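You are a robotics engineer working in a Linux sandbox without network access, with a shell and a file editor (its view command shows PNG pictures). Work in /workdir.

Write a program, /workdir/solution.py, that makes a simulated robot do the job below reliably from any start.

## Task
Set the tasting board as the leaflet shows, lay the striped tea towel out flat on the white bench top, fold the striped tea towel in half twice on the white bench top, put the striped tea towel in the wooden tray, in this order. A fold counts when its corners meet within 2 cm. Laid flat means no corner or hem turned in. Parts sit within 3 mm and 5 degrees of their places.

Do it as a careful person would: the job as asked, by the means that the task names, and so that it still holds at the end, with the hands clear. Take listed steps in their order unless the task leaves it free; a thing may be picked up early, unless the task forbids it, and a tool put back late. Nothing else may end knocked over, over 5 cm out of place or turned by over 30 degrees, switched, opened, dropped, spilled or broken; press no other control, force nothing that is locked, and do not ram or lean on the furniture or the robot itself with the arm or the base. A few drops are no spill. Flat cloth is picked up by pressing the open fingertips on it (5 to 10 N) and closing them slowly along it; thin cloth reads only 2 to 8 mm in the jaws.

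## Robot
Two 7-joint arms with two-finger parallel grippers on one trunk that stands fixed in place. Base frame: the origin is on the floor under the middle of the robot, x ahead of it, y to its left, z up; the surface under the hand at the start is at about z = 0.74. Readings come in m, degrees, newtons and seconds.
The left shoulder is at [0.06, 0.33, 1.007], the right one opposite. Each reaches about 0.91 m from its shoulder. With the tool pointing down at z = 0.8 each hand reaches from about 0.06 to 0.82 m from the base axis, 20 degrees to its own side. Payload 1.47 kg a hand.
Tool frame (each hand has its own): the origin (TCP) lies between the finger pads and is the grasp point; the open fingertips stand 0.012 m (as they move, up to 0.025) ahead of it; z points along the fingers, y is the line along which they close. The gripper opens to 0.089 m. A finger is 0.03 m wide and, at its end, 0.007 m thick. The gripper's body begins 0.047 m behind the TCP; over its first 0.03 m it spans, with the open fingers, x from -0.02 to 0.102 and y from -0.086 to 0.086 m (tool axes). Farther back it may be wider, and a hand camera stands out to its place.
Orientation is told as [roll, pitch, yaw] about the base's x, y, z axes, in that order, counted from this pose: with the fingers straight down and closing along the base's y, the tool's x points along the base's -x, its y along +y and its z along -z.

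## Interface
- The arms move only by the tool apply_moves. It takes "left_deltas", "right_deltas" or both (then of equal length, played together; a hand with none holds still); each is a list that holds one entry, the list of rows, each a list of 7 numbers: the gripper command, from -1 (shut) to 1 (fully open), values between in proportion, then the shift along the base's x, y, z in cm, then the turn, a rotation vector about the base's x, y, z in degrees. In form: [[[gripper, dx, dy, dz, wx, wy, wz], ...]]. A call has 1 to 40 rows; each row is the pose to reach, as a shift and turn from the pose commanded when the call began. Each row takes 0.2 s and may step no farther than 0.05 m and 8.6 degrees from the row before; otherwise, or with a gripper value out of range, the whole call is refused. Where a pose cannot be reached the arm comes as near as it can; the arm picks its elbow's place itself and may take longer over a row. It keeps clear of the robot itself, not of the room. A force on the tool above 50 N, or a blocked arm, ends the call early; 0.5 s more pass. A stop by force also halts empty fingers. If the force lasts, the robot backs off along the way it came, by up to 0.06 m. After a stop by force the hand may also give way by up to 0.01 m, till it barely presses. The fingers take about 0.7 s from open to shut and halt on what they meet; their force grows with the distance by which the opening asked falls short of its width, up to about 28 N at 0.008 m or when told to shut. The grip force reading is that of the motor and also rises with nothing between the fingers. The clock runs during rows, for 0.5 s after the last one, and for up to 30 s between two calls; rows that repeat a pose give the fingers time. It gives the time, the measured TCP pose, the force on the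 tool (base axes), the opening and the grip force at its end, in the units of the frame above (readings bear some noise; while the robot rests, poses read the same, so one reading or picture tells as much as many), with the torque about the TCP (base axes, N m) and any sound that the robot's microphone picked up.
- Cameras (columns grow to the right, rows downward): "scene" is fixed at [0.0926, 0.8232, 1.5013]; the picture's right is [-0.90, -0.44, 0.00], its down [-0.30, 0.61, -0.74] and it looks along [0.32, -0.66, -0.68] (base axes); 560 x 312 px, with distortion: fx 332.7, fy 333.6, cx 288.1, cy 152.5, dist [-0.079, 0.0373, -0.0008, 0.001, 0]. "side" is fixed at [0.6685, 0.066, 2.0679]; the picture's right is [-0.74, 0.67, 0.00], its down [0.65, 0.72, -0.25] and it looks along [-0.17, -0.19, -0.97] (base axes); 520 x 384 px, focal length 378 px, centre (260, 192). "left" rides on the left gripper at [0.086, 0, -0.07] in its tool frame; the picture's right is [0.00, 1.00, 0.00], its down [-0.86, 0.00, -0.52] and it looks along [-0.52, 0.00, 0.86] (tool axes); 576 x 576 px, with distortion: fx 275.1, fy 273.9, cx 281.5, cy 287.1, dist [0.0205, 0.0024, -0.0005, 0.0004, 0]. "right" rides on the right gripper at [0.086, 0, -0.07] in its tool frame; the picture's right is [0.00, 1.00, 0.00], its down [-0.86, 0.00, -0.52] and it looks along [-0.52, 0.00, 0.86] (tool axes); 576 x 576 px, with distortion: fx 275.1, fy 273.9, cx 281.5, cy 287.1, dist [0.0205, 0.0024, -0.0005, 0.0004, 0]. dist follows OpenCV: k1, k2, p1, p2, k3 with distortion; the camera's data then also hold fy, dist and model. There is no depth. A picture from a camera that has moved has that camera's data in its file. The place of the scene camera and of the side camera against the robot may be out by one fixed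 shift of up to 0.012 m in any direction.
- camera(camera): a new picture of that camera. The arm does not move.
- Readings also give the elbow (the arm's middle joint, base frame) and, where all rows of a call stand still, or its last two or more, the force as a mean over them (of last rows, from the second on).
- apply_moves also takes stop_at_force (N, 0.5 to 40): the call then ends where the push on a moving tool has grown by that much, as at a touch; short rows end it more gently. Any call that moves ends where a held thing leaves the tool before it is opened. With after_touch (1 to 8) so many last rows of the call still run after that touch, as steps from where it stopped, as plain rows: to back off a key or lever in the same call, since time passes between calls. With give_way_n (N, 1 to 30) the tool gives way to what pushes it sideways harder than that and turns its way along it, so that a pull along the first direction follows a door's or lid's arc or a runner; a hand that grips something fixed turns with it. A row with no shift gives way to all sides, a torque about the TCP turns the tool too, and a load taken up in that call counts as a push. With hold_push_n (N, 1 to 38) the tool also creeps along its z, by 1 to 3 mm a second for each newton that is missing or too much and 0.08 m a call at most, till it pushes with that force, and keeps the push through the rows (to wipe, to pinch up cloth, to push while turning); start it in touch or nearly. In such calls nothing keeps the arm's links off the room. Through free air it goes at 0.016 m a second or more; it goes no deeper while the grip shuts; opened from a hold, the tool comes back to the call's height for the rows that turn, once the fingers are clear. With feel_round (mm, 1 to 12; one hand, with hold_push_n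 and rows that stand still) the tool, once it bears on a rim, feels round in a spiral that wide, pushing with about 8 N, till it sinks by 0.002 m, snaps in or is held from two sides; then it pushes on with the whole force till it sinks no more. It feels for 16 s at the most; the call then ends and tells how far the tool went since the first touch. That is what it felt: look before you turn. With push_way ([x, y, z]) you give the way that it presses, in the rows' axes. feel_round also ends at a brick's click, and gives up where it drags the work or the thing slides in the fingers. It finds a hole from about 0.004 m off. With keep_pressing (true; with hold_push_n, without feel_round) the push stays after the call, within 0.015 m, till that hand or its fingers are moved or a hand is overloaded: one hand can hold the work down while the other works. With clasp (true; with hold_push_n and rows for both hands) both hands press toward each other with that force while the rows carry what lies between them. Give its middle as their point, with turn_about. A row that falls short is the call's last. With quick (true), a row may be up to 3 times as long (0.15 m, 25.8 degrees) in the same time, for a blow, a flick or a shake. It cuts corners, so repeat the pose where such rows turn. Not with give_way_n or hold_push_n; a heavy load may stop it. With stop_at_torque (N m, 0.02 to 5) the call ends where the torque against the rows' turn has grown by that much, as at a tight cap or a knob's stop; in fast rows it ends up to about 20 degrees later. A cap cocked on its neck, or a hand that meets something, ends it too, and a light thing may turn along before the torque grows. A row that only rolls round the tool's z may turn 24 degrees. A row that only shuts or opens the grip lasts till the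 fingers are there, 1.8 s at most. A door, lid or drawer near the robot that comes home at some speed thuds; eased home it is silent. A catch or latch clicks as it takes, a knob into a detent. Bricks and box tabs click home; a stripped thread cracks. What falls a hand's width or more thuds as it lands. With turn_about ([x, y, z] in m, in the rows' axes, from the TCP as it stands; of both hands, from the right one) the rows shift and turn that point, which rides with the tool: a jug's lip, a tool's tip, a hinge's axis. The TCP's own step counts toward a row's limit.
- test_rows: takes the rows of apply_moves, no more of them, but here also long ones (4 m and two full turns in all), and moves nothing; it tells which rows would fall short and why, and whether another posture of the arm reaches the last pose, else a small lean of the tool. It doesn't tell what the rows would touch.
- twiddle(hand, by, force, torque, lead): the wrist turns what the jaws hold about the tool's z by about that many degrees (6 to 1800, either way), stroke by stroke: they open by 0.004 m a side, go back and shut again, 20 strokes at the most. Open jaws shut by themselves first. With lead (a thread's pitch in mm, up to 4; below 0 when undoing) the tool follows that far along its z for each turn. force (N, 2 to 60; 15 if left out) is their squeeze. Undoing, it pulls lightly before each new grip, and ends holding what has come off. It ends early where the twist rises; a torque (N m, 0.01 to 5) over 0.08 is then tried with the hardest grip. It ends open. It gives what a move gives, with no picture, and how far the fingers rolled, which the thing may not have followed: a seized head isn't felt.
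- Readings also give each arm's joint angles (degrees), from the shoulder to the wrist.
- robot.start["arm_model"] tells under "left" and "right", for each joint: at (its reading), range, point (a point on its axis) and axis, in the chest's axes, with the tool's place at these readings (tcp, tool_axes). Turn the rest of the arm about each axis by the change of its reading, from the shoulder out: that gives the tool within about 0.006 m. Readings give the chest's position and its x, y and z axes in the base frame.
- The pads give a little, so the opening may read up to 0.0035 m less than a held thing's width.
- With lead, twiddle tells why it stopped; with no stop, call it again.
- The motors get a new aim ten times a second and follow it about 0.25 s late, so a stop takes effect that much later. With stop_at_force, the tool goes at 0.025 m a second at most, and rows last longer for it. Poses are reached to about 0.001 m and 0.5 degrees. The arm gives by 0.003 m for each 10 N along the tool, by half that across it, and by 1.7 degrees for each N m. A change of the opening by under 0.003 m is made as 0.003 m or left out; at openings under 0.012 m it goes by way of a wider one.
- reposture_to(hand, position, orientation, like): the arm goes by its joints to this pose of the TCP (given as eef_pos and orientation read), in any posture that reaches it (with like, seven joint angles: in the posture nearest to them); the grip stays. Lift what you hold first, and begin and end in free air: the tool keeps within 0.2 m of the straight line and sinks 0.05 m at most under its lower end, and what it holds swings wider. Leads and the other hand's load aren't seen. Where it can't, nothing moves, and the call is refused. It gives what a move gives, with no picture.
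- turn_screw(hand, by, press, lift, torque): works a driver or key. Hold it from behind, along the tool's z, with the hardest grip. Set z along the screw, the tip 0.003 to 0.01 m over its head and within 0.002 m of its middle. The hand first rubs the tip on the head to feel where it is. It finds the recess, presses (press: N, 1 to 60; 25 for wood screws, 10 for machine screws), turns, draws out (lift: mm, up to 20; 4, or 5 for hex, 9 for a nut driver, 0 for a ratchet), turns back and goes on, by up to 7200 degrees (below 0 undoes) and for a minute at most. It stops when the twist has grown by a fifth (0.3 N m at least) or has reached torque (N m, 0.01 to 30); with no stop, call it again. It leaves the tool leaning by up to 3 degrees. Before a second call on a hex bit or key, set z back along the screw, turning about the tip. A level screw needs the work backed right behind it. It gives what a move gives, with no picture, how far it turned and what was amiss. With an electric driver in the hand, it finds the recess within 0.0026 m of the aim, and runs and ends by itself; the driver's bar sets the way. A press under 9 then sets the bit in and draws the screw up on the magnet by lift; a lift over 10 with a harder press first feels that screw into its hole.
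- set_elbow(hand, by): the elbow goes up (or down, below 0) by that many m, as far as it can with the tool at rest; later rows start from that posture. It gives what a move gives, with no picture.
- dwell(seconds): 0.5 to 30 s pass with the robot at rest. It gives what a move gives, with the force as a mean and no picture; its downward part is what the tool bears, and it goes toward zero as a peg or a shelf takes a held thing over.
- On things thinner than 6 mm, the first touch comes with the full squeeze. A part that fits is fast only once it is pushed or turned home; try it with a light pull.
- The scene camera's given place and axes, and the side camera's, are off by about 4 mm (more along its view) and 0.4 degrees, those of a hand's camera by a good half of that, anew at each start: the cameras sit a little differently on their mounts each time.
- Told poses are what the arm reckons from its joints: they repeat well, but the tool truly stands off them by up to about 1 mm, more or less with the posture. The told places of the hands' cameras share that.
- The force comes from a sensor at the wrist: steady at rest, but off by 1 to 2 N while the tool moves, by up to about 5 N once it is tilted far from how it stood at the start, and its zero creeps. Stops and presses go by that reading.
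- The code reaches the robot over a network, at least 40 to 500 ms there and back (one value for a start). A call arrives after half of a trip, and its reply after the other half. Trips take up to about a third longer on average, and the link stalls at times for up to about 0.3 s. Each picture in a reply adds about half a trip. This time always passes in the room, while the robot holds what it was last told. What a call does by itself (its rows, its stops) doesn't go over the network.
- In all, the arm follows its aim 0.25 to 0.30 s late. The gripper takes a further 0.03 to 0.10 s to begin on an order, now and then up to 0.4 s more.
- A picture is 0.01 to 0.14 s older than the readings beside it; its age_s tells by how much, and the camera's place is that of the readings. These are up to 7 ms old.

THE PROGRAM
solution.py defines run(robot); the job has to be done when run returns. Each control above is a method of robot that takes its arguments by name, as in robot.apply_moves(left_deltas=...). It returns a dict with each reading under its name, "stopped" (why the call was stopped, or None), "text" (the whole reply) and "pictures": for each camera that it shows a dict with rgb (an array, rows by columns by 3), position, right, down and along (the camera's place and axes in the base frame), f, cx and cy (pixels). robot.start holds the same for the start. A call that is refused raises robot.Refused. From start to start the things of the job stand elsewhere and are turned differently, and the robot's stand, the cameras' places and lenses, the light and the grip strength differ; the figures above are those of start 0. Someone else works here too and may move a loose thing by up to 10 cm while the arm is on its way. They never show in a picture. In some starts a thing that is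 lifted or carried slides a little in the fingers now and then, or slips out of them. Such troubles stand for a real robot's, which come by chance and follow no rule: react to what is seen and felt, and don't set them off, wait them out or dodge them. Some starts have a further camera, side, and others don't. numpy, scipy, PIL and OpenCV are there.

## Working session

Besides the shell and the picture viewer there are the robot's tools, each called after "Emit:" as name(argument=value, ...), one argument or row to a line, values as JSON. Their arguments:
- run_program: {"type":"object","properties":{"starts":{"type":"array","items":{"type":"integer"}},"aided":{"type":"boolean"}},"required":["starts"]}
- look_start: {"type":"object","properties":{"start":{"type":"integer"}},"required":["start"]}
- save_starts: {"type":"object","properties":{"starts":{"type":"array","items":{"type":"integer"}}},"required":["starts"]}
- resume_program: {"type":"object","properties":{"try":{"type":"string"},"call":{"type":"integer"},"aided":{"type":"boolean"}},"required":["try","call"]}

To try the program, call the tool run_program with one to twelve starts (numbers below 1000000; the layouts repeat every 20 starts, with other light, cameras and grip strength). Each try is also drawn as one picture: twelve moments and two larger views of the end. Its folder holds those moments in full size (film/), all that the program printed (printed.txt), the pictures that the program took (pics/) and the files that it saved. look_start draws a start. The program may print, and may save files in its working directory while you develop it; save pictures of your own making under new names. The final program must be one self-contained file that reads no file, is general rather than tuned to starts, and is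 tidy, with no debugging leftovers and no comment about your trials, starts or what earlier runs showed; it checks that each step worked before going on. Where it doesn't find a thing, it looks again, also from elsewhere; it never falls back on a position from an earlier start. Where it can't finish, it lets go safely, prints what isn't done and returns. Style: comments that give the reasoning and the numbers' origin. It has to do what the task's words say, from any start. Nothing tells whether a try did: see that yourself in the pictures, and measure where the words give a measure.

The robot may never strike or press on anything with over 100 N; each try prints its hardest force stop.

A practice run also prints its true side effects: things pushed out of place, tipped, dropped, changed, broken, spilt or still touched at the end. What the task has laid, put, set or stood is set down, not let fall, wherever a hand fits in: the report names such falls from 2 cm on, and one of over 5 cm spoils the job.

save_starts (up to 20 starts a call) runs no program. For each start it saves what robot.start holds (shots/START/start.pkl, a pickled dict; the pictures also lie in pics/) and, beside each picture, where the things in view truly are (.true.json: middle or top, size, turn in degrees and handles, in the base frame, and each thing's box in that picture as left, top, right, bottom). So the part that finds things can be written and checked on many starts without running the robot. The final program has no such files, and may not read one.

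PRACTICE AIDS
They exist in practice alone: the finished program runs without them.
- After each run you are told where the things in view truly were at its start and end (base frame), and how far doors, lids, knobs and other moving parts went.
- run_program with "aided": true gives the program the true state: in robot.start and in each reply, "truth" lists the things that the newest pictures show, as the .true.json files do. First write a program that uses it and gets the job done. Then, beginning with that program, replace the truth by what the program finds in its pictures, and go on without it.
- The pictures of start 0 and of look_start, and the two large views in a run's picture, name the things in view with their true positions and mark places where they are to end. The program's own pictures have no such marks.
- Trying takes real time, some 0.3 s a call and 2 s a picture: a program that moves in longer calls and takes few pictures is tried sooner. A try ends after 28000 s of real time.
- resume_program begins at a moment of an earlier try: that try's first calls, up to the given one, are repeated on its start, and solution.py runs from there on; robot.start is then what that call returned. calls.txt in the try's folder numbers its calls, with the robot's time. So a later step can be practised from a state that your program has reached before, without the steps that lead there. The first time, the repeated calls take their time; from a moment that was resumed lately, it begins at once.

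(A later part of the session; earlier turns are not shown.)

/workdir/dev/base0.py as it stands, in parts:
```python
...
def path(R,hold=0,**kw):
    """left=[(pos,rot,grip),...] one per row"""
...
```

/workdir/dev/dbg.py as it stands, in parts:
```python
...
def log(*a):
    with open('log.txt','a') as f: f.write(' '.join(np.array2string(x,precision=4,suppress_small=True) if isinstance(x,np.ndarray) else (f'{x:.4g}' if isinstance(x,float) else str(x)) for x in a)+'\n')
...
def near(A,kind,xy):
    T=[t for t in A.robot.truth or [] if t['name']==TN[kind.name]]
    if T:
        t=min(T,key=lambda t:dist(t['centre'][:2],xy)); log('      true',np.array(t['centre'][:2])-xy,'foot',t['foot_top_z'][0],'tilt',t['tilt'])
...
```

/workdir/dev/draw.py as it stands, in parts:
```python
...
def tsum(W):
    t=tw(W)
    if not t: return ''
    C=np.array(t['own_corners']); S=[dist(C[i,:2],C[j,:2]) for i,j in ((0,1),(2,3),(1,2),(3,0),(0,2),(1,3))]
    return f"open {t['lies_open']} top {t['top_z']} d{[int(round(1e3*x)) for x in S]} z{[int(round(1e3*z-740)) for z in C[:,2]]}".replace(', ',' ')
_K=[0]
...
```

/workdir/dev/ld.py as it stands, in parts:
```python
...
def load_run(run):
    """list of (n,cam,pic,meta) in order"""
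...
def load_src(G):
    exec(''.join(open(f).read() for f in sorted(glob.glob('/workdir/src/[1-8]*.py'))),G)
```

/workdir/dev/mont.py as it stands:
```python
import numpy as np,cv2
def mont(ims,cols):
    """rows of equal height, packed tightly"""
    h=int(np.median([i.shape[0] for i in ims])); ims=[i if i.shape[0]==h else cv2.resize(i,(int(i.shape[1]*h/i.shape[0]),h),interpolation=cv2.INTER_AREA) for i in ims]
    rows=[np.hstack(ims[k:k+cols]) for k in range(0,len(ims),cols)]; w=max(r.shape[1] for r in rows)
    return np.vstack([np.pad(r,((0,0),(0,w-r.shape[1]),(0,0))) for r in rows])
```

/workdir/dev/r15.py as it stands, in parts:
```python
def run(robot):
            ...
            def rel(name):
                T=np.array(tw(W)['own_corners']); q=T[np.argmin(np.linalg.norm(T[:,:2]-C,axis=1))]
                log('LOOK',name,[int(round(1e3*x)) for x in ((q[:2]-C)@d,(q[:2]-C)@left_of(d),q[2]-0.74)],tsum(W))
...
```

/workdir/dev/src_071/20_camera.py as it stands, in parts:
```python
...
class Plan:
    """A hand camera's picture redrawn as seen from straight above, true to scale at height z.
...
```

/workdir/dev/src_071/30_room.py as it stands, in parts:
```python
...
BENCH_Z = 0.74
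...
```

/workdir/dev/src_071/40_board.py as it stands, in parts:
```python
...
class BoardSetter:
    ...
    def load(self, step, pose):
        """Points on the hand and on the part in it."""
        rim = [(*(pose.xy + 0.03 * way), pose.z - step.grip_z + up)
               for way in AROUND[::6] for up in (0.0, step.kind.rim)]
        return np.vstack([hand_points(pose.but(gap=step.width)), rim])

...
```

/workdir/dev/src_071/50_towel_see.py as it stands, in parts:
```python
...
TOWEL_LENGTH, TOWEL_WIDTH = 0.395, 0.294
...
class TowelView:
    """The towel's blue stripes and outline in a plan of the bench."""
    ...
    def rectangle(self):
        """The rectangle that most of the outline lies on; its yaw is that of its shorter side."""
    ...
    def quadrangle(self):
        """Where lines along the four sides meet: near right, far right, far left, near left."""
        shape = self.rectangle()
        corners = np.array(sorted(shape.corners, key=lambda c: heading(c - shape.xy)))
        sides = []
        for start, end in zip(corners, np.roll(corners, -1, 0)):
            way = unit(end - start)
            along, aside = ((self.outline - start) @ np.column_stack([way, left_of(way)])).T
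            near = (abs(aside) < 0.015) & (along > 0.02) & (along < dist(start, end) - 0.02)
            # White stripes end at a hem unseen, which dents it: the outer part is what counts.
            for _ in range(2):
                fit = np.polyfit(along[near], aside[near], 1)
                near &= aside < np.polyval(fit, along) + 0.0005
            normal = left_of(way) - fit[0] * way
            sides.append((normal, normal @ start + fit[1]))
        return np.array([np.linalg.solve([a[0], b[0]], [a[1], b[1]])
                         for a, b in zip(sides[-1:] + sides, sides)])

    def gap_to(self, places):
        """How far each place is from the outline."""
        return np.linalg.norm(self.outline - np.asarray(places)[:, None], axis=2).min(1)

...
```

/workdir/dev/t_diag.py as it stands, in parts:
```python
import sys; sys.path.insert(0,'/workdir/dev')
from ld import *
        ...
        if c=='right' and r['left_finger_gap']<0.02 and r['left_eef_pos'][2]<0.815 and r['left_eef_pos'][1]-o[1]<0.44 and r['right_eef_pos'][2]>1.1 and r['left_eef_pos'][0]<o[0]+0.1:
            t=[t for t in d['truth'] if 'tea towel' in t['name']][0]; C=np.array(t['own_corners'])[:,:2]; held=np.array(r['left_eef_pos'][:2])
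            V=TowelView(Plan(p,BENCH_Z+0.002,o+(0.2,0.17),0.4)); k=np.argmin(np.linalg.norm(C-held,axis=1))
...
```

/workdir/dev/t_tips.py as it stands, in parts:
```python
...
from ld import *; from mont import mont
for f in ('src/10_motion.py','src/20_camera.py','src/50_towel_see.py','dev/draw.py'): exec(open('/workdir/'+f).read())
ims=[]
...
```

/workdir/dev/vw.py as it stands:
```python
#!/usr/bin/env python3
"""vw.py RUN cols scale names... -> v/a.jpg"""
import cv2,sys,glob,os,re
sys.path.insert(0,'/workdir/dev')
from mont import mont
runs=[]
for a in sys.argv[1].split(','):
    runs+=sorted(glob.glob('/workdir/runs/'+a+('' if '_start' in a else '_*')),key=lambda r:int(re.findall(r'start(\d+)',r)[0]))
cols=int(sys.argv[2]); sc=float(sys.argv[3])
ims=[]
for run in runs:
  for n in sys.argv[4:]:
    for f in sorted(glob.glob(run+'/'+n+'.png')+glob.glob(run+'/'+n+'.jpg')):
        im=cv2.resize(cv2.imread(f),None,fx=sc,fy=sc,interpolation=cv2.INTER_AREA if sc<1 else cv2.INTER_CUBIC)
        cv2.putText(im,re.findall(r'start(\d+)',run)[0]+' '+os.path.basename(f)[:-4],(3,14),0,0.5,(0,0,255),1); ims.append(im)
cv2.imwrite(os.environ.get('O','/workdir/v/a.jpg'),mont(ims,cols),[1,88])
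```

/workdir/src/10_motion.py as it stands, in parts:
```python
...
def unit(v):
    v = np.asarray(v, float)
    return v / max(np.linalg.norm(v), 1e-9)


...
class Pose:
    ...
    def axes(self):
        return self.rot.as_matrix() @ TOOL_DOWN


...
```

```bash
cd /workdir && R=$(ls -d runs/* | tail -1); grep -v "^  #" $R/log.txt | cut -c1-150; python3 dev/vw.py $(basename $R) 4 0.7 'z*' 'o02'
```

```text
TOWEL call 0 origin [ 0.3164 -0.3572] mid 0.185
LOOK 1 call 2 open 1.0 top 0.747 d[292 293 396 397 490 495] z[7 6 1 1] area 0.1128 
LOOK before [-3, 1, 1] open 1.0 top 0.747 d[292 293 396 397 490 495] z[7 6 1 1]
scooped 0.0075
LOOK scooped [27, -2, 1] open 0.99 top 0.751 d[292 271 371 396 456 494] z[7 6 1 1]
LOOK folded [43, 1, 1] open 0.96 top 0.762 d[292 259 362 396 441 493] z[7 6 1 1]
LOOK pressed [44, 1, 1] open 0.96 top 0.76 d[292 258 361 396 439 493] z[7 6 1 1]
LOOK dogear [3, 3, 2] open 0.99 top 0.748 d[292 283 390 396 481 493] z[7 6 2 1]
LOOK wiped [-15, -1, 1] open 0.99 top 0.748 d[292 290 394 395 489 492] z[7 6 1 1]
LOOK wiped [-20, -1, 1] open 0.99 top 0.75 d[293 291 395 397 492 491] z[7 6 1 1]
LOOK before [1, 13, 6] open 0.99 top 0.75 d[293 291 395 397 492 491] z[7 6 1 1]
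scooped 0.0017
LOOK scooped [16, 9, 8] open 1.0 top 0.748 d[280 293 383 397 490 478] z[7 8 1 1]
LOOK folded [33, 13, 9] open 0.98 top 0.761 d[271 293 369 397 490 460] z[7 9 1 1]
LOOK pressed [33, 13, 9] open 0.98 top 0.761 d[271 293 369 397 490 460] z[7 9 1 1]
LOOK dogear [12, 7, 10] open 1.0 top 0.752 d[281 293 387 397 490 482] z[7 10 1 1]
LOOK wiped [6, 9, 10] open 1.0 top 0.75 d[287 293 390 397 490 488] z[7 10 1 1]
LOOK wiped [-7, 6, 10] open 1.0 top 0.75 d[290 294 393 397 491 492] z[6 10 1 1]
LOOK 2 call 54 open 1.0 top 0.75 d[290 294 393 397 491 492] z[6 10 1 1] area 0.1123 
```

```bash
cd /workdir && cat > dev/t_moved.py <<'P'
import glob,pickle,re,numpy as np
for run in sorted(glob.glob('runs/0[2-4]*')):
    P={}
    fs=sorted(glob.glob(run+'/c[0-9]*_*.pkl'),key=lambda f:int(re.findall(r'/c(\d+)_',f)[0]))
    try: tc=re.findall(r'TOWEL call (\d+)',open(run+'/log.txt').read())
    except: continue
    for f in fs:
        d=pickle.load(open(f,'rb'))
        for t in d['truth'] or []:
            if t['name'] in('towel tray','tasting board','leaflet'):
                c=np.array((t.get('centre') or t.get('top'))[:2]); n=t['name']
                if n in P and np.linalg.norm(c-P[n][0])>0.008: print(run[5:],n,np.round(c-P[n][0],3),P[n][1],'->',f.split('/')[-1],'towel stage',tc)
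                P[n]=(c,f.split('/')[-1])
P
python3 dev/t_moved.py; cat src/40_board.py
```

```text
025_start1 towel tray [-0.009  0.004] c175_right.pkl -> c191_right.pkl towel stage ['88']
025_start2 towel tray [-0.016  0.002] c100_right.pkl -> c116_right.pkl towel stage ['84']
025_start9 towel tray [-0.01  -0.001] c170_right.pkl -> c186_right.pkl towel stage ['89']


# ---------------------------------------------------------------------------- the tasting board

# The leaflet: the cup into the large recess, the lid onto it, a bowl into each small recess.
# width: where the fingers take the part; grip_z: the TCP's height over its foot, which puts
# the pads on the cup's wall, the lid's knob and the bowl's rim; seat: the circle that takes
# it, whose own foot is at seat_z; foot_z: where the part's foot comes to rest, as felt.
Step = namedtuple("Step", "kind width grip_z seat seat_z foot_z")
SET_CUP = Step(CUP, 0.057, 0.058, LARGE_RECESS, BOARD_Z, BOARD_Z - 0.007)
SET_LID = Step(LID, 0.016, 0.043, CUP_MOUTH, SET_CUP.foot_z, SET_CUP.foot_z + 0.049)
SET_BOWL = Step(BOWL, 0.056, 0.044, SMALL_RECESS, BOARD_Z, BOARD_Z - 0.006)
# Of the 3 mm allowed. A part that rides on its seat's edge is 6 mm too high as well, and the
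# slanting view makes that another 3 mm or more.
IN_PLACE = 0.0022
HOME = 0.0022   # a seated part bears within 1 mm of its height; on the edge it is 3 to 6 mm above


class BoardSetter:
    """Sets the parts on the board with the left hand, on whose side they stand."""

    def __init__(self, bench):
        self.bench, self.arms = bench, bench.arms
        self.seats = {}       # the free ones, by their kind
        self.placed = []
        self.taken_at = []    # the poses at which parts have left the bench

    def run(self):
        self.calibrate()
        for step in (SET_CUP, SET_LID, SET_BOWL, SET_BOWL, SET_BOWL):
            self.set_part(step)

    @property
    def hand(self):
        return self.arms.pose["left"]

    def go(self, *poses, **options):
        return self.arms.move({"left": list(poses)}, **options)

    def look_at_board(self, turn, z):
        old = self.bench.board
        pic = self.bench.look_at("left", old.xy, z, mid_yaw("left", old.xy) + turn)
        self.bench.board = find_board(pic) or old
        return pic

    def on_board(self, pic, kind, foot_z):
        board = self.bench.board
        return [xy for xy in find_rings(pic, kind, foot_z, board.xy, 0.2) if board.beside(xy) < 0.01]

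    def calibrate(self):
        """Sees the four recesses from four sides and two heights, to learn the camera's mount."""
        views = []
        for turn, z in 2 * ((-120, 1.0), (-40, 0.89), (40, 1.0), (120, 0.89), (80, 0.95), (0, 0.92)):
            pic = self.look_at_board(turn, z)
            large = self.on_board(pic, LARGE_RECESS, BOARD_Z)[:1]
            small = self.on_board(pic, SMALL_RECESS, BOARD_Z)[:3]
            if len(large + small) == 4:
                middle = np.mean(large + small, 0)
                small.sort(key=lambda xy: (heading(xy - middle) - heading(large[0] - middle)) % 360)
                spots = np.array(large + small)
                if views and np.abs(spots - views[-1][1]).max() > 0.018:   # the board was moved
                    views = []
                views.append((pic, spots))
            if len(views) == 4:
                self.arms.mount["left"], spots = fit_mount(views, BOARD_Z)
                self.seats = {LARGE_RECESS: [spots[0]], SMALL_RECESS: list(spots[1:])}
                log('mount',self.arms.mount['left'])
                return
        raise Failed("the board's recesses were not found")

    def set_part(self, step):
        for _ in range(12):
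            part = self.choose(step)
            if self.take(step, part):
                if part.foot_z > BENCH_Z:
                    self.put_back(step)   # it stood askew; the flat bench rights it
                elif self.put(step):
                    return
            self.review(step)
        raise Failed(f"the {step.kind.name} is not in its place")

    def review(self, step):
        """After a mishap: looks where the board, its parts and its free seats are now."""
        for turn in (0, 70, -70, 130, -130):
            before = self.bench.board.xy
            pic = self.look_at_board(turn, 0.98)
            if dist(before, self.bench.board.xy) > 0.015:
                for part in self.placed:
                    guess = part.xy + self.bench.board.xy - before
                    part.xy = min(self.on_board(pic, part.kind, part.foot_z) or [guess],
                                  key=lambda xy: dist(xy, guess))
            self.bench.parts = [p for p in self.bench.parts if p.foot_z == BENCH_Z] + self.placed
            self.bench.note_parts(pic)
            strays = [xy for xy in self.on_board(pic, step.kind, step.foot_z + 0.003)
                      if all(p.kind is not step.kind or dist(p.xy, xy) > 0.02 for p in self.placed)]
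            for xy in strays:
                self.bench.note(Part(step.kind, xy, step.foot_z + 0.003))
            self.seats[step.seat] = self.on_board(pic, step.seat, step.seat_z)
            if strays or self.seats[step.seat]:
                return

    def choose(self, step):
        """The part of this kind nearest to the board, which clears the way for the rest."""
        if not self.bench.all_parts_seen():
            for pic in self.bench.left_views():
                if self.bench.all_parts_seen() or self.right_bowl(pic):
                    break
        parts = [p for p in self.bench.parts if p.kind is step.kind and p not in self.placed]
        if not parts:
            raise Failed(f"no {step.kind.name} was found")
        return min(parts, key=lambda p: dist(p.xy, self.bench.board.xy))

    def right_bowl(self, pic):
        """Stands up a bowl that this picture shows on its side. True if there was one."""
        for patch in green_patches(pic):
            if patch[0] > self.bench.edge and self.bench.clearance(np.array([[*patch, BENCH_Z]])) > 0.015:
                for turn in (0, 80, -80, 145, -145):
                    self.bench.travel({"left": Pose(patch, 0.9, mid_yaw("left", patch) + turn)}, 2)
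                    found = find_tipped_bowl(self.arms.picture("left"), patch)
                    if found:
                        return self.stand_up(*found)
        return False

    def stand_up(self, rim, way):
        """Takes a tipped bowl across its rim, and leans the hand over till the bowl is upright."""
        step, best = SET_BOWL, (-0.004, None, None)
        for yaw in (wind("left", rim, heading(way) + flip) for flip in (0, 180)):
            for lean in (30, 20, 40, 10, 50):
                grasp = Pose(rim, TIPPED_RIM_Z + 0.004, yaw, -lean * way, step.width + 0.022)
                upright = grasp.but(z=BENCH_Z + step.grip_z, lean=(TIPPED_DEGREES - lean) * way, gap=0.0)
                points = np.vstack([hand_points(grasp), hand_points(upright.but(gap=grasp.gap))])
                room = min(self.bench.clearance(points), points[:, 2].min() - BENCH_Z, 0.005)
                if (room > best[0] and abs(yaw - mid_yaw("left", rim)) < 150
                        and all(NEAREST < stretch("left", p) < FARTHEST for p in (grasp, upright))):
                    best = (room, grasp, upright)
        _, grasp, upright = best
        log('STAND UP',rim,heading(way),grasp and (grasp.yaw,grasp.lean))
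        if grasp is None:
            raise Failed("the hand cannot get at a tipped bowl")
        if self.grasp(step, grasp):
            self.go(grasp.but(z=upright.z + 0.012, gap=0.0), upright.but(z=upright.z + 0.015),
                    step=0.01, turn=5.0)
            self.lower(upright)
            self.let_go(step, Part(BOWL, rim, BENCH_Z)); near(self.arms,BOWL,rim)
        return True

    def grasp_pose(self, step, part):
        """The grasp with most room round the hand; it leans only about the line of closing."""
        best = (-np.inf, None)
        for yaw in mid_yaw("left", part.xy) + np.arange(-135.0, 136.0, 15.0):
            for pitch in (0, 8, -8, 16, -16, 24, -24):
                pose = Pose(part.xy, part.foot_z + step.grip_z, yaw, pitch * direction(yaw),
                            step.width + 0.018)
                if all(NEAREST < stretch("left", pose.but(z=pose.z + up)) < FARTHEST for up in (0, 0.06)):
                    room = min(self.bench.clearance(hand_points(pose), part), 0.02)
                    score = room - 0.0006 * abs(pitch) - 0.00001 * abs(yaw - self.hand.yaw)
                    if room > -0.004 and score > best[0]:
                        best = (score, pose)
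        if best[1] is None:
            raise Failed(f"the hand cannot get at the {step.kind.name}")
        return best[1]

    def see_again(self, part):
        """Corrects the part's place from a new picture, or forgets the part if it isn't there."""
        pic = self.arms.picture("left")
        self.bench.parts = [p for p in self.bench.parts if p is not part]
        found = find_rings(pic, part.kind, part.foot_z, part.xy, 0.05)
        self.bench.note_parts(pic, part.xy, 0.17)
        if found:
            part.xy = found[0]
            self.bench.note(part)
        return bool(found)

    def grasp(self, step, pose):
        """Goes down round the part and shuts the fingers. True if they hold its width."""
        above = pose.but(z=pose.z + 0.04)
        if dist(self.hand.pos, above.pos) > 0.03:
            self.bench.travel({"left": above})
        self.go(above, rest=1)
        if self.go(pose, step=0.008, stop_at_force=4):
            self.arms.grip({"left": 0.0})
            if abs(self.arms.gap("left") - step.width) < 0.005:
                return True
            self.arms.grip({"left": pose.gap})
        self.go(above)
        log('MISSED',step.kind.name)
        return False

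    def take(self, step, part):
        """Grips the part; one on the bench is first seen once more from just above."""
        pose = self.grasp_pose(step, part)
        for _ in range(3 if part.foot_z == BENCH_Z else 0):
            self.bench.travel({"left": pose.but(z=pose.z + 0.05, gap=FULL_GAP)}, rest=2)
            if not self.see_again(part):
                return False
            if dist(part.xy, pose.xy) < 0.012:
                # Seen from here, a rim's rounded lip reads 0.7 mm too far from the camera.
                pose = pose.but(xy=part.xy - 0.0007 * direction(pose.yaw))
                break
            pose = self.grasp_pose(step, part)
        if part.foot_z == BENCH_Z:
            self.taken_at.append(pose)
        self.bench.parts.remove(part)
        return self.grasp(step, pose)

    def load(self, step, pose):
        """Points on the hand and on the part in it."""
        rim = [(*(pose.xy + 0.03 * way), pose.z - step.grip_z + up)
               for way in AROUND[::6] for up in (0.0, step.kind.rim)]
        return np.vstack([hand_points(pose.but(gap=step.width)), rim])

    def lowest(self, step, pose):
        """The pose, raised till hand and part clear everything by 11 mm."""
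        for z in np.arange(pose.z, 1.0, 0.005):
            if self.bench.clearance(self.load(step, pose.but(z=z))) > 0.011:
                break
        return pose.but(z=z)

    def carry(self, step, goal):
        """Carries the part low, round things rather than over them, so that a slip is no fall."""
        start = self.hand
        floor = BENCH_Z + step.grip_z + 0.008
        pitch = start.lean @ direction(start.yaw)
        count = int(max(dist(start.xy, goal.xy) / 0.02, abs(start.yaw - goal.yaw) / 7.0)) + 2
        routes = []
        for bow in (0.0, 0.05, -0.05, 0.1, -0.1):
            route = []
            for t in np.linspace(0.0, 1.0, count):
                pose = start.toward(goal, t)
                aside = bow * np.sin(np.pi * t) * left_of(unit(goal.xy - start.xy))
                route.append(self.lowest(step, Pose(pose.xy + aside, floor, pose.yaw,
                                                    pitch * direction(pose.yaw), 0.0)))
            if bow == 0.0 or all(p.xy[0] > self.bench.edge + 0.04
                                 and NEAREST < stretch("left", p) < FARTHEST for p in route):
                routes.append((np.mean([p.z for p in route]) + 0.05 * abs(bow), route))
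        route = min(routes, key=lambda r: r[0])[1]
        heights = np.array([p.z for p in route[:-1]] + [goal.z])
        route = [p.but(z=heights[max(i - 1, 0):i + 2].max()) for i, p in enumerate(route)]
        self.go(*route, goal, step=0.016, turn=6.0, rest=2)
        if abs(self.arms.gap("left") - step.width) < 0.008:
            return True
        log('LOST',self.arms.gap('left'))
        self.arms.grip({"left": step.width + 0.014})
        return False

    def lower(self, pose):
        """Lowers the part till it bears. Gives how far above the pose that is."""
        self.go(pose.but(z=self.hand.z), step=0.02, rest=1)
        if self.go(pose.but(z=min(pose.z + 0.009, self.hand.z)), step=0.005, stop_at_force=3):
            self.go(pose.but(z=pose.z - 0.01), step=0.0015, stop_at_force=3)
        log('touch',self.hand.z-pose.z)
        return self.hand.z - pose.z

    def feel_in(self, pose):
        """Lowers the part into its seat, which has 1 mm of play. Gives how high it stays."""
        first = self.lower(pose)
        if HOME < first < 0.009:   # on the seat's edge, unless it has sunk in the fingers
            for way in AROUND[::12]:
                self.go(self.hand.but(z=pose.z + first + 0.009))
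                if self.lower(pose.but(xy=pose.xy + 0.0016 * way)) < HOME:
                    break
        return self.hand.z - pose.z

    def let_go(self, step, part):
        """Opens and draws back to where the camera sees the part. True if it does."""
        self.arms.grip({"left": step.width + 0.014})
        z = part.foot_z + step.grip_z
        self.go(self.hand.but(z=z + 0.045), self.hand.but(z=z + 0.055, gap=FULL_GAP), step=0.02, rest=2)
        return self.see_again(part)

    def put_back(self, step, sunk=0.0):
        """Stands the held part where some part has stood, but well in from the bench's edge."""
        held = step._replace(grip_z=step.grip_z + sunk)
        pitch = self.hand.lean @ direction(self.hand.yaw)
        poses = [Pose((max(p.xy[0], self.bench.edge + 0.06), p.xy[1] + aside), BENCH_Z + held.grip_z,
                      p.yaw, pitch * direction(p.yaw), 0.0)
                 for p in self.taken_at for aside in (0.0, 0.03, 0.06)]
        pose = max(poses, key=lambda p: min(self.bench.clearance(self.load(held, p)), 0.02)
                   - 0.02 * dist(p.xy, self.hand.xy) - (not NEAREST < stretch("left", p) < FARTHEST))
        self.go(self.lowest(held, self.hand), step=0.01)
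        if self.carry(held, self.lowest(held, pose.but(z=pose.z + 0.012))):
            self.lower(pose)
            self.let_go(step, Part(step.kind, pose.xy, BENCH_Z))

    def seat_poses(self, step, seat):
        """Poses to set the part down from and to see the seat from, past the part."""
        pitch = self.hand.lean @ direction(self.hand.yaw)
        z = step.foot_z + step.grip_z
        best = (-np.inf, None, None)
        for yaw in mid_yaw("left", seat) + np.arange(-135.0, 136.0, 7.5):
            down = Pose(seat, z, yaw, pitch * direction(yaw), 0.0)
            view = self.lowest(step, down.but(xy=seat + (step.seat.edge + 0.02) * direction(yaw),
                                              z=z + 0.03))
            if NEAREST < stretch("left", down) and stretch("left", view) < FARTHEST:
                points = hand_points(down.but(gap=step.width + 0.014))
                room = min(self.bench.clearance(points[points[:, 2] > BOARD_Z + 0.005]), 0.012)
                score = room - 0.08 * (view.z - z) - 0.00001 * abs(yaw - self.hand.yaw)
                best = max(best, (score, down, view), key=lambda b: b[0])
        if best[1] is None:
            raise Failed("the board is out of reach")
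        return best[1:]

    def put(self, step):
        """Sets the held part on a seat, the farthest first. True if it is seen to sit there."""
        seats = self.seats[step.seat]
        if not seats:
            return self.put_back(step)
        seat = max(seats, key=lambda s: dist(s, self.hand.xy))
        down, view = self.seat_poses(step, seat)
        if not self.carry(step, view):
            return False
        pic = self.arms.picture("left")
        found = find_rings({**pic, "gap": FULL_GAP}, step.seat, step.seat_z, seat, 0.04)
        if not found or dist(found[0], seat) > 0.012:
            log('PUT BACK',found)
            return self.put_back(step)
        # Two measures that agree are better than one; if they don't, the board has shifted.
        spot = (found[0] + seat) / 2 if dist(found[0], seat) < 0.002 else found[0]
        too_high = self.feel_in(down.but(xy=spot))
        if too_high > HOME:
            log('TOO HIGH'); near(self.arms,step.kind,self.hand.xy)
            return self.put_back(step, too_high)
        part = Part(step.kind, spot, step.foot_z)
        ok=self.let_go(step, part); log('PUT',step.kind.name,ok,part.xy-spot,'seat moved',found[0]-seat); near(self.arms,step.kind,self.hand.xy)
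        if not ok or dist(part.xy, spot) > IN_PLACE:
            return False
        self.placed.append(part)
        self.seats[step.seat] = [s for s in seats if s is not seat]
        if step is SET_CUP:
            self.seats[CUP_MOUTH] = [spot]
        return True
```

```bash
cd /workdir && python3 - <<'P'
s=open('src/50_towel_see.py').read()
s=s.replace("""            # White stripes end at a hem unseen, which dents it: the outer part is what counts.
            for _ in range(2):
                fit = np.polyfit(along[near], aside[near], 1)
""","""            # White stripes end at a hem unseen, which dents it: the outer part is what counts.
            fit = np.zeros(2)
            for _ in range(2):
                if near.any() and np.ptp(along[near]) > 0.08:
                    fit = np.polyfit(along[near], aside[near], 1)
""")
s=s.replace('''    def gap_to(self, places):''','''    @property
    def is_spread(self):
        """Whether the towel lies mostly open, with its length along x."""
        return self.area > 0.8 * TOWEL_LENGTH * TOWEL_WIDTH and abs(self.rectangle().axes[1, 0]) > 0.85

    def drawn_in(self):
        """How far the corners of the spread towel fall short, then its sides, then its size."""
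        corners = self.quadrangle()
        ends = np.roll(corners, -1, 0)
        sides = self.gap_to(np.linspace(corners, ends, 9)[1:-1].reshape(-1, 2))
        size = np.linalg.norm(ends - corners, axis=1).reshape(2, 2).mean(0)
        return np.array([*self.gap_to(corners), sides.max(), *((TOWEL_LENGTH, TOWEL_WIDTH) - size)])

    def gap_to(self, places):''')
open('src/50_towel_see.py','w').write(s)
P
cat > dev/t_f.py <<'P'
import sys; sys.path.insert(0,'/workdir/dev')
from ld import *
G={'log':lambda *a:None}; load_src(G); globals().update({k:v for k,v in G.items() if k[0]!='_'})
for run in sorted(sum((glob.glob('runs/'+a+'*') for a in sys.argv[1:]),[])):
    for n,c,p,d in load_run(run):
        t=[t for t in d['truth'] or [] if 'tea towel' in t['name']]
        if c!='right' or not t or t[0]['lies_open']<0.95 or abs(p['right'][1])<0.9: continue
        t=t[0]; C=np.array(t['own_corners']); V=TowelView(Plan(p,BENCH_Z+0.002,C.mean(0)[:2],0.4))
        if not V.whole: continue
        Q=V.quadrangle(); T=C[[np.argmin(np.linalg.norm(C[:,:2]-q,axis=1)) for q in Q]]
        I=lambda v:' '.join('%3d'%round(1e3*x) for x in v)
        print('%-12s %3d %.2f'%(run[5:].replace('start',''),n,t['lies_open']),'seen',I(V.drawn_in()),'| true in',I([(a[:2]-q)@unit(Q.mean(0)-q) for a,q in zip(T,Q)]),'| z',I(T[:,2]-0.74),I([t['top_z']-0.74]))
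P
python3 dev/t_f.py 049 032 031 | awk '!s[$1" "$3]++'
```

```text
031_14       142 1.00 seen   2   1   1   4   4  -1   3 | true in  -5   0   0  -1 | z   1   1   1   1   6
031_3        168 1.00 seen   2   0   1   6   4   3   8 | true in  -8  -4  -2  -3 | z   3   1   1   1   6
031_4        176 0.99 seen   1  10   4   4   4   2   9 | true in  -4  11  -3  -4 | z   1  10   1   1  10
031_9        270 1.00 seen   2   9   1   4   4   6   9 | true in  -8  18  -2  -7 | z   3   1   1   1  11
032_13       187 1.00 seen   1   1   0   5   5   1   6 | true in  -2  -3  -8   1 | z   1   1   3   2   5
032_14       193 0.99 seen   2   1   2   2   4   1   5 | true in  -3  -1   1  -2 | z   3   3   4   1   6
032_18       197 1.00 seen   4   3   3   1   4   2   4 | true in  -3  -1   1  -4 | z   1   5   1   2   6
032_3        184 0.95 seen   5   4   8   1   4  15  15 | true in  -5  -2   0   1 | z   4   1   3  13  16
032_3        209 1.00 seen   4   1   2   0   3   5   7 | true in  -8  -3  -1   0 | z   1   5   1  12  12
032_8        169 1.00 seen   1   1   1   4   3   3   5 | true in  -4   1  -4  -5 | z   1   6   7   1   7
032_9        185 1.00 seen   3   3   2   1   5   6   9 | true in  -9   2  -2  -5 | z   2   2   3   5   7
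049_0        180 0.97 seen   4  12   7   2  10   5   6 | true in   1  16   2   0 | z   1   1   1   8  16
049_0        206 1.00 seen   6   2   4   1   3   2   4 | true in   1   1   1  -3 | z   1   1   1   8   8
049_0        232 0.99 seen   3   1   4   1   3   5   4 | true in  -1   0   1  -4 | z   1   1   1   8   8
049_1        215 1.00 seen   3   1   2   0   4   3   6 | true in  -3  -5   0  -2 | z   7   1   1   7   7
049_10       216 0.99 seen   3   3  10   4   3   0   4 | true in   1   3  13   5 | z   1  12  17   8  17
049_10       241 1.00 seen   4   3  10   2   3   0   3 | true in   3   3  12   3 | z   4  12  18   7  18
049_11       128 0.96 seen   5   1   3   3   8  12  12 | true in  -9  -7   4  -3 | z   1   1   1   6  17
049_11       154 1.00 seen   5   0   1   1   3   5   6 | true in -10  -5   2  -3 | z   1   1   1   5   7
049_2        275 0.99 seen   3   4   4   2   3   4   6 | true in  -8   2   4  -6 | z   1   1   1   2  10
049_2        291 1.00 seen   3   4   5   1   3   4   3 | true in  -7   1   4  -6 | z   1   1   1   2  10
049_3        209 0.96 seen   3  15   3   0  23   6  12 | true in  -7  12   1  -2 | z   1   7   1  11  20
049_3        234 1.00 seen   1   5   1   2   3   4   5 | true in  -9   4  -2  -5 | z   1   6   1   4   8
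049_4        216 1.00 seen   2   3   2   4   3   4   7 | true in  -3   1  -5  -3 | z   3  13   8   1  13
049_5        241 0.95 seen  25  15   6   5  13   4   5 | true in  47  27   5   2 | z  15   1   1  10  22
049_5        266 0.96 seen  33  14   6   3  19   3   7 | true in  56  26   5  -3 | z  14   1   1   4  21
049_5        291 0.97 seen  33  15   5   3  18   4   5 | true in  53  27   4  -2 | z  14   1   1   3  20
049_7        155 1.00 seen   1   7   1   0   3   6   8 | true in  -5   2  -7  -6 | z   1  16   1   2  16
049_9        175 1.00 seen   3   1   2   5   4   6   7 | true in  -8  -2  -1  -4 | z   5   1   1   4   7
```

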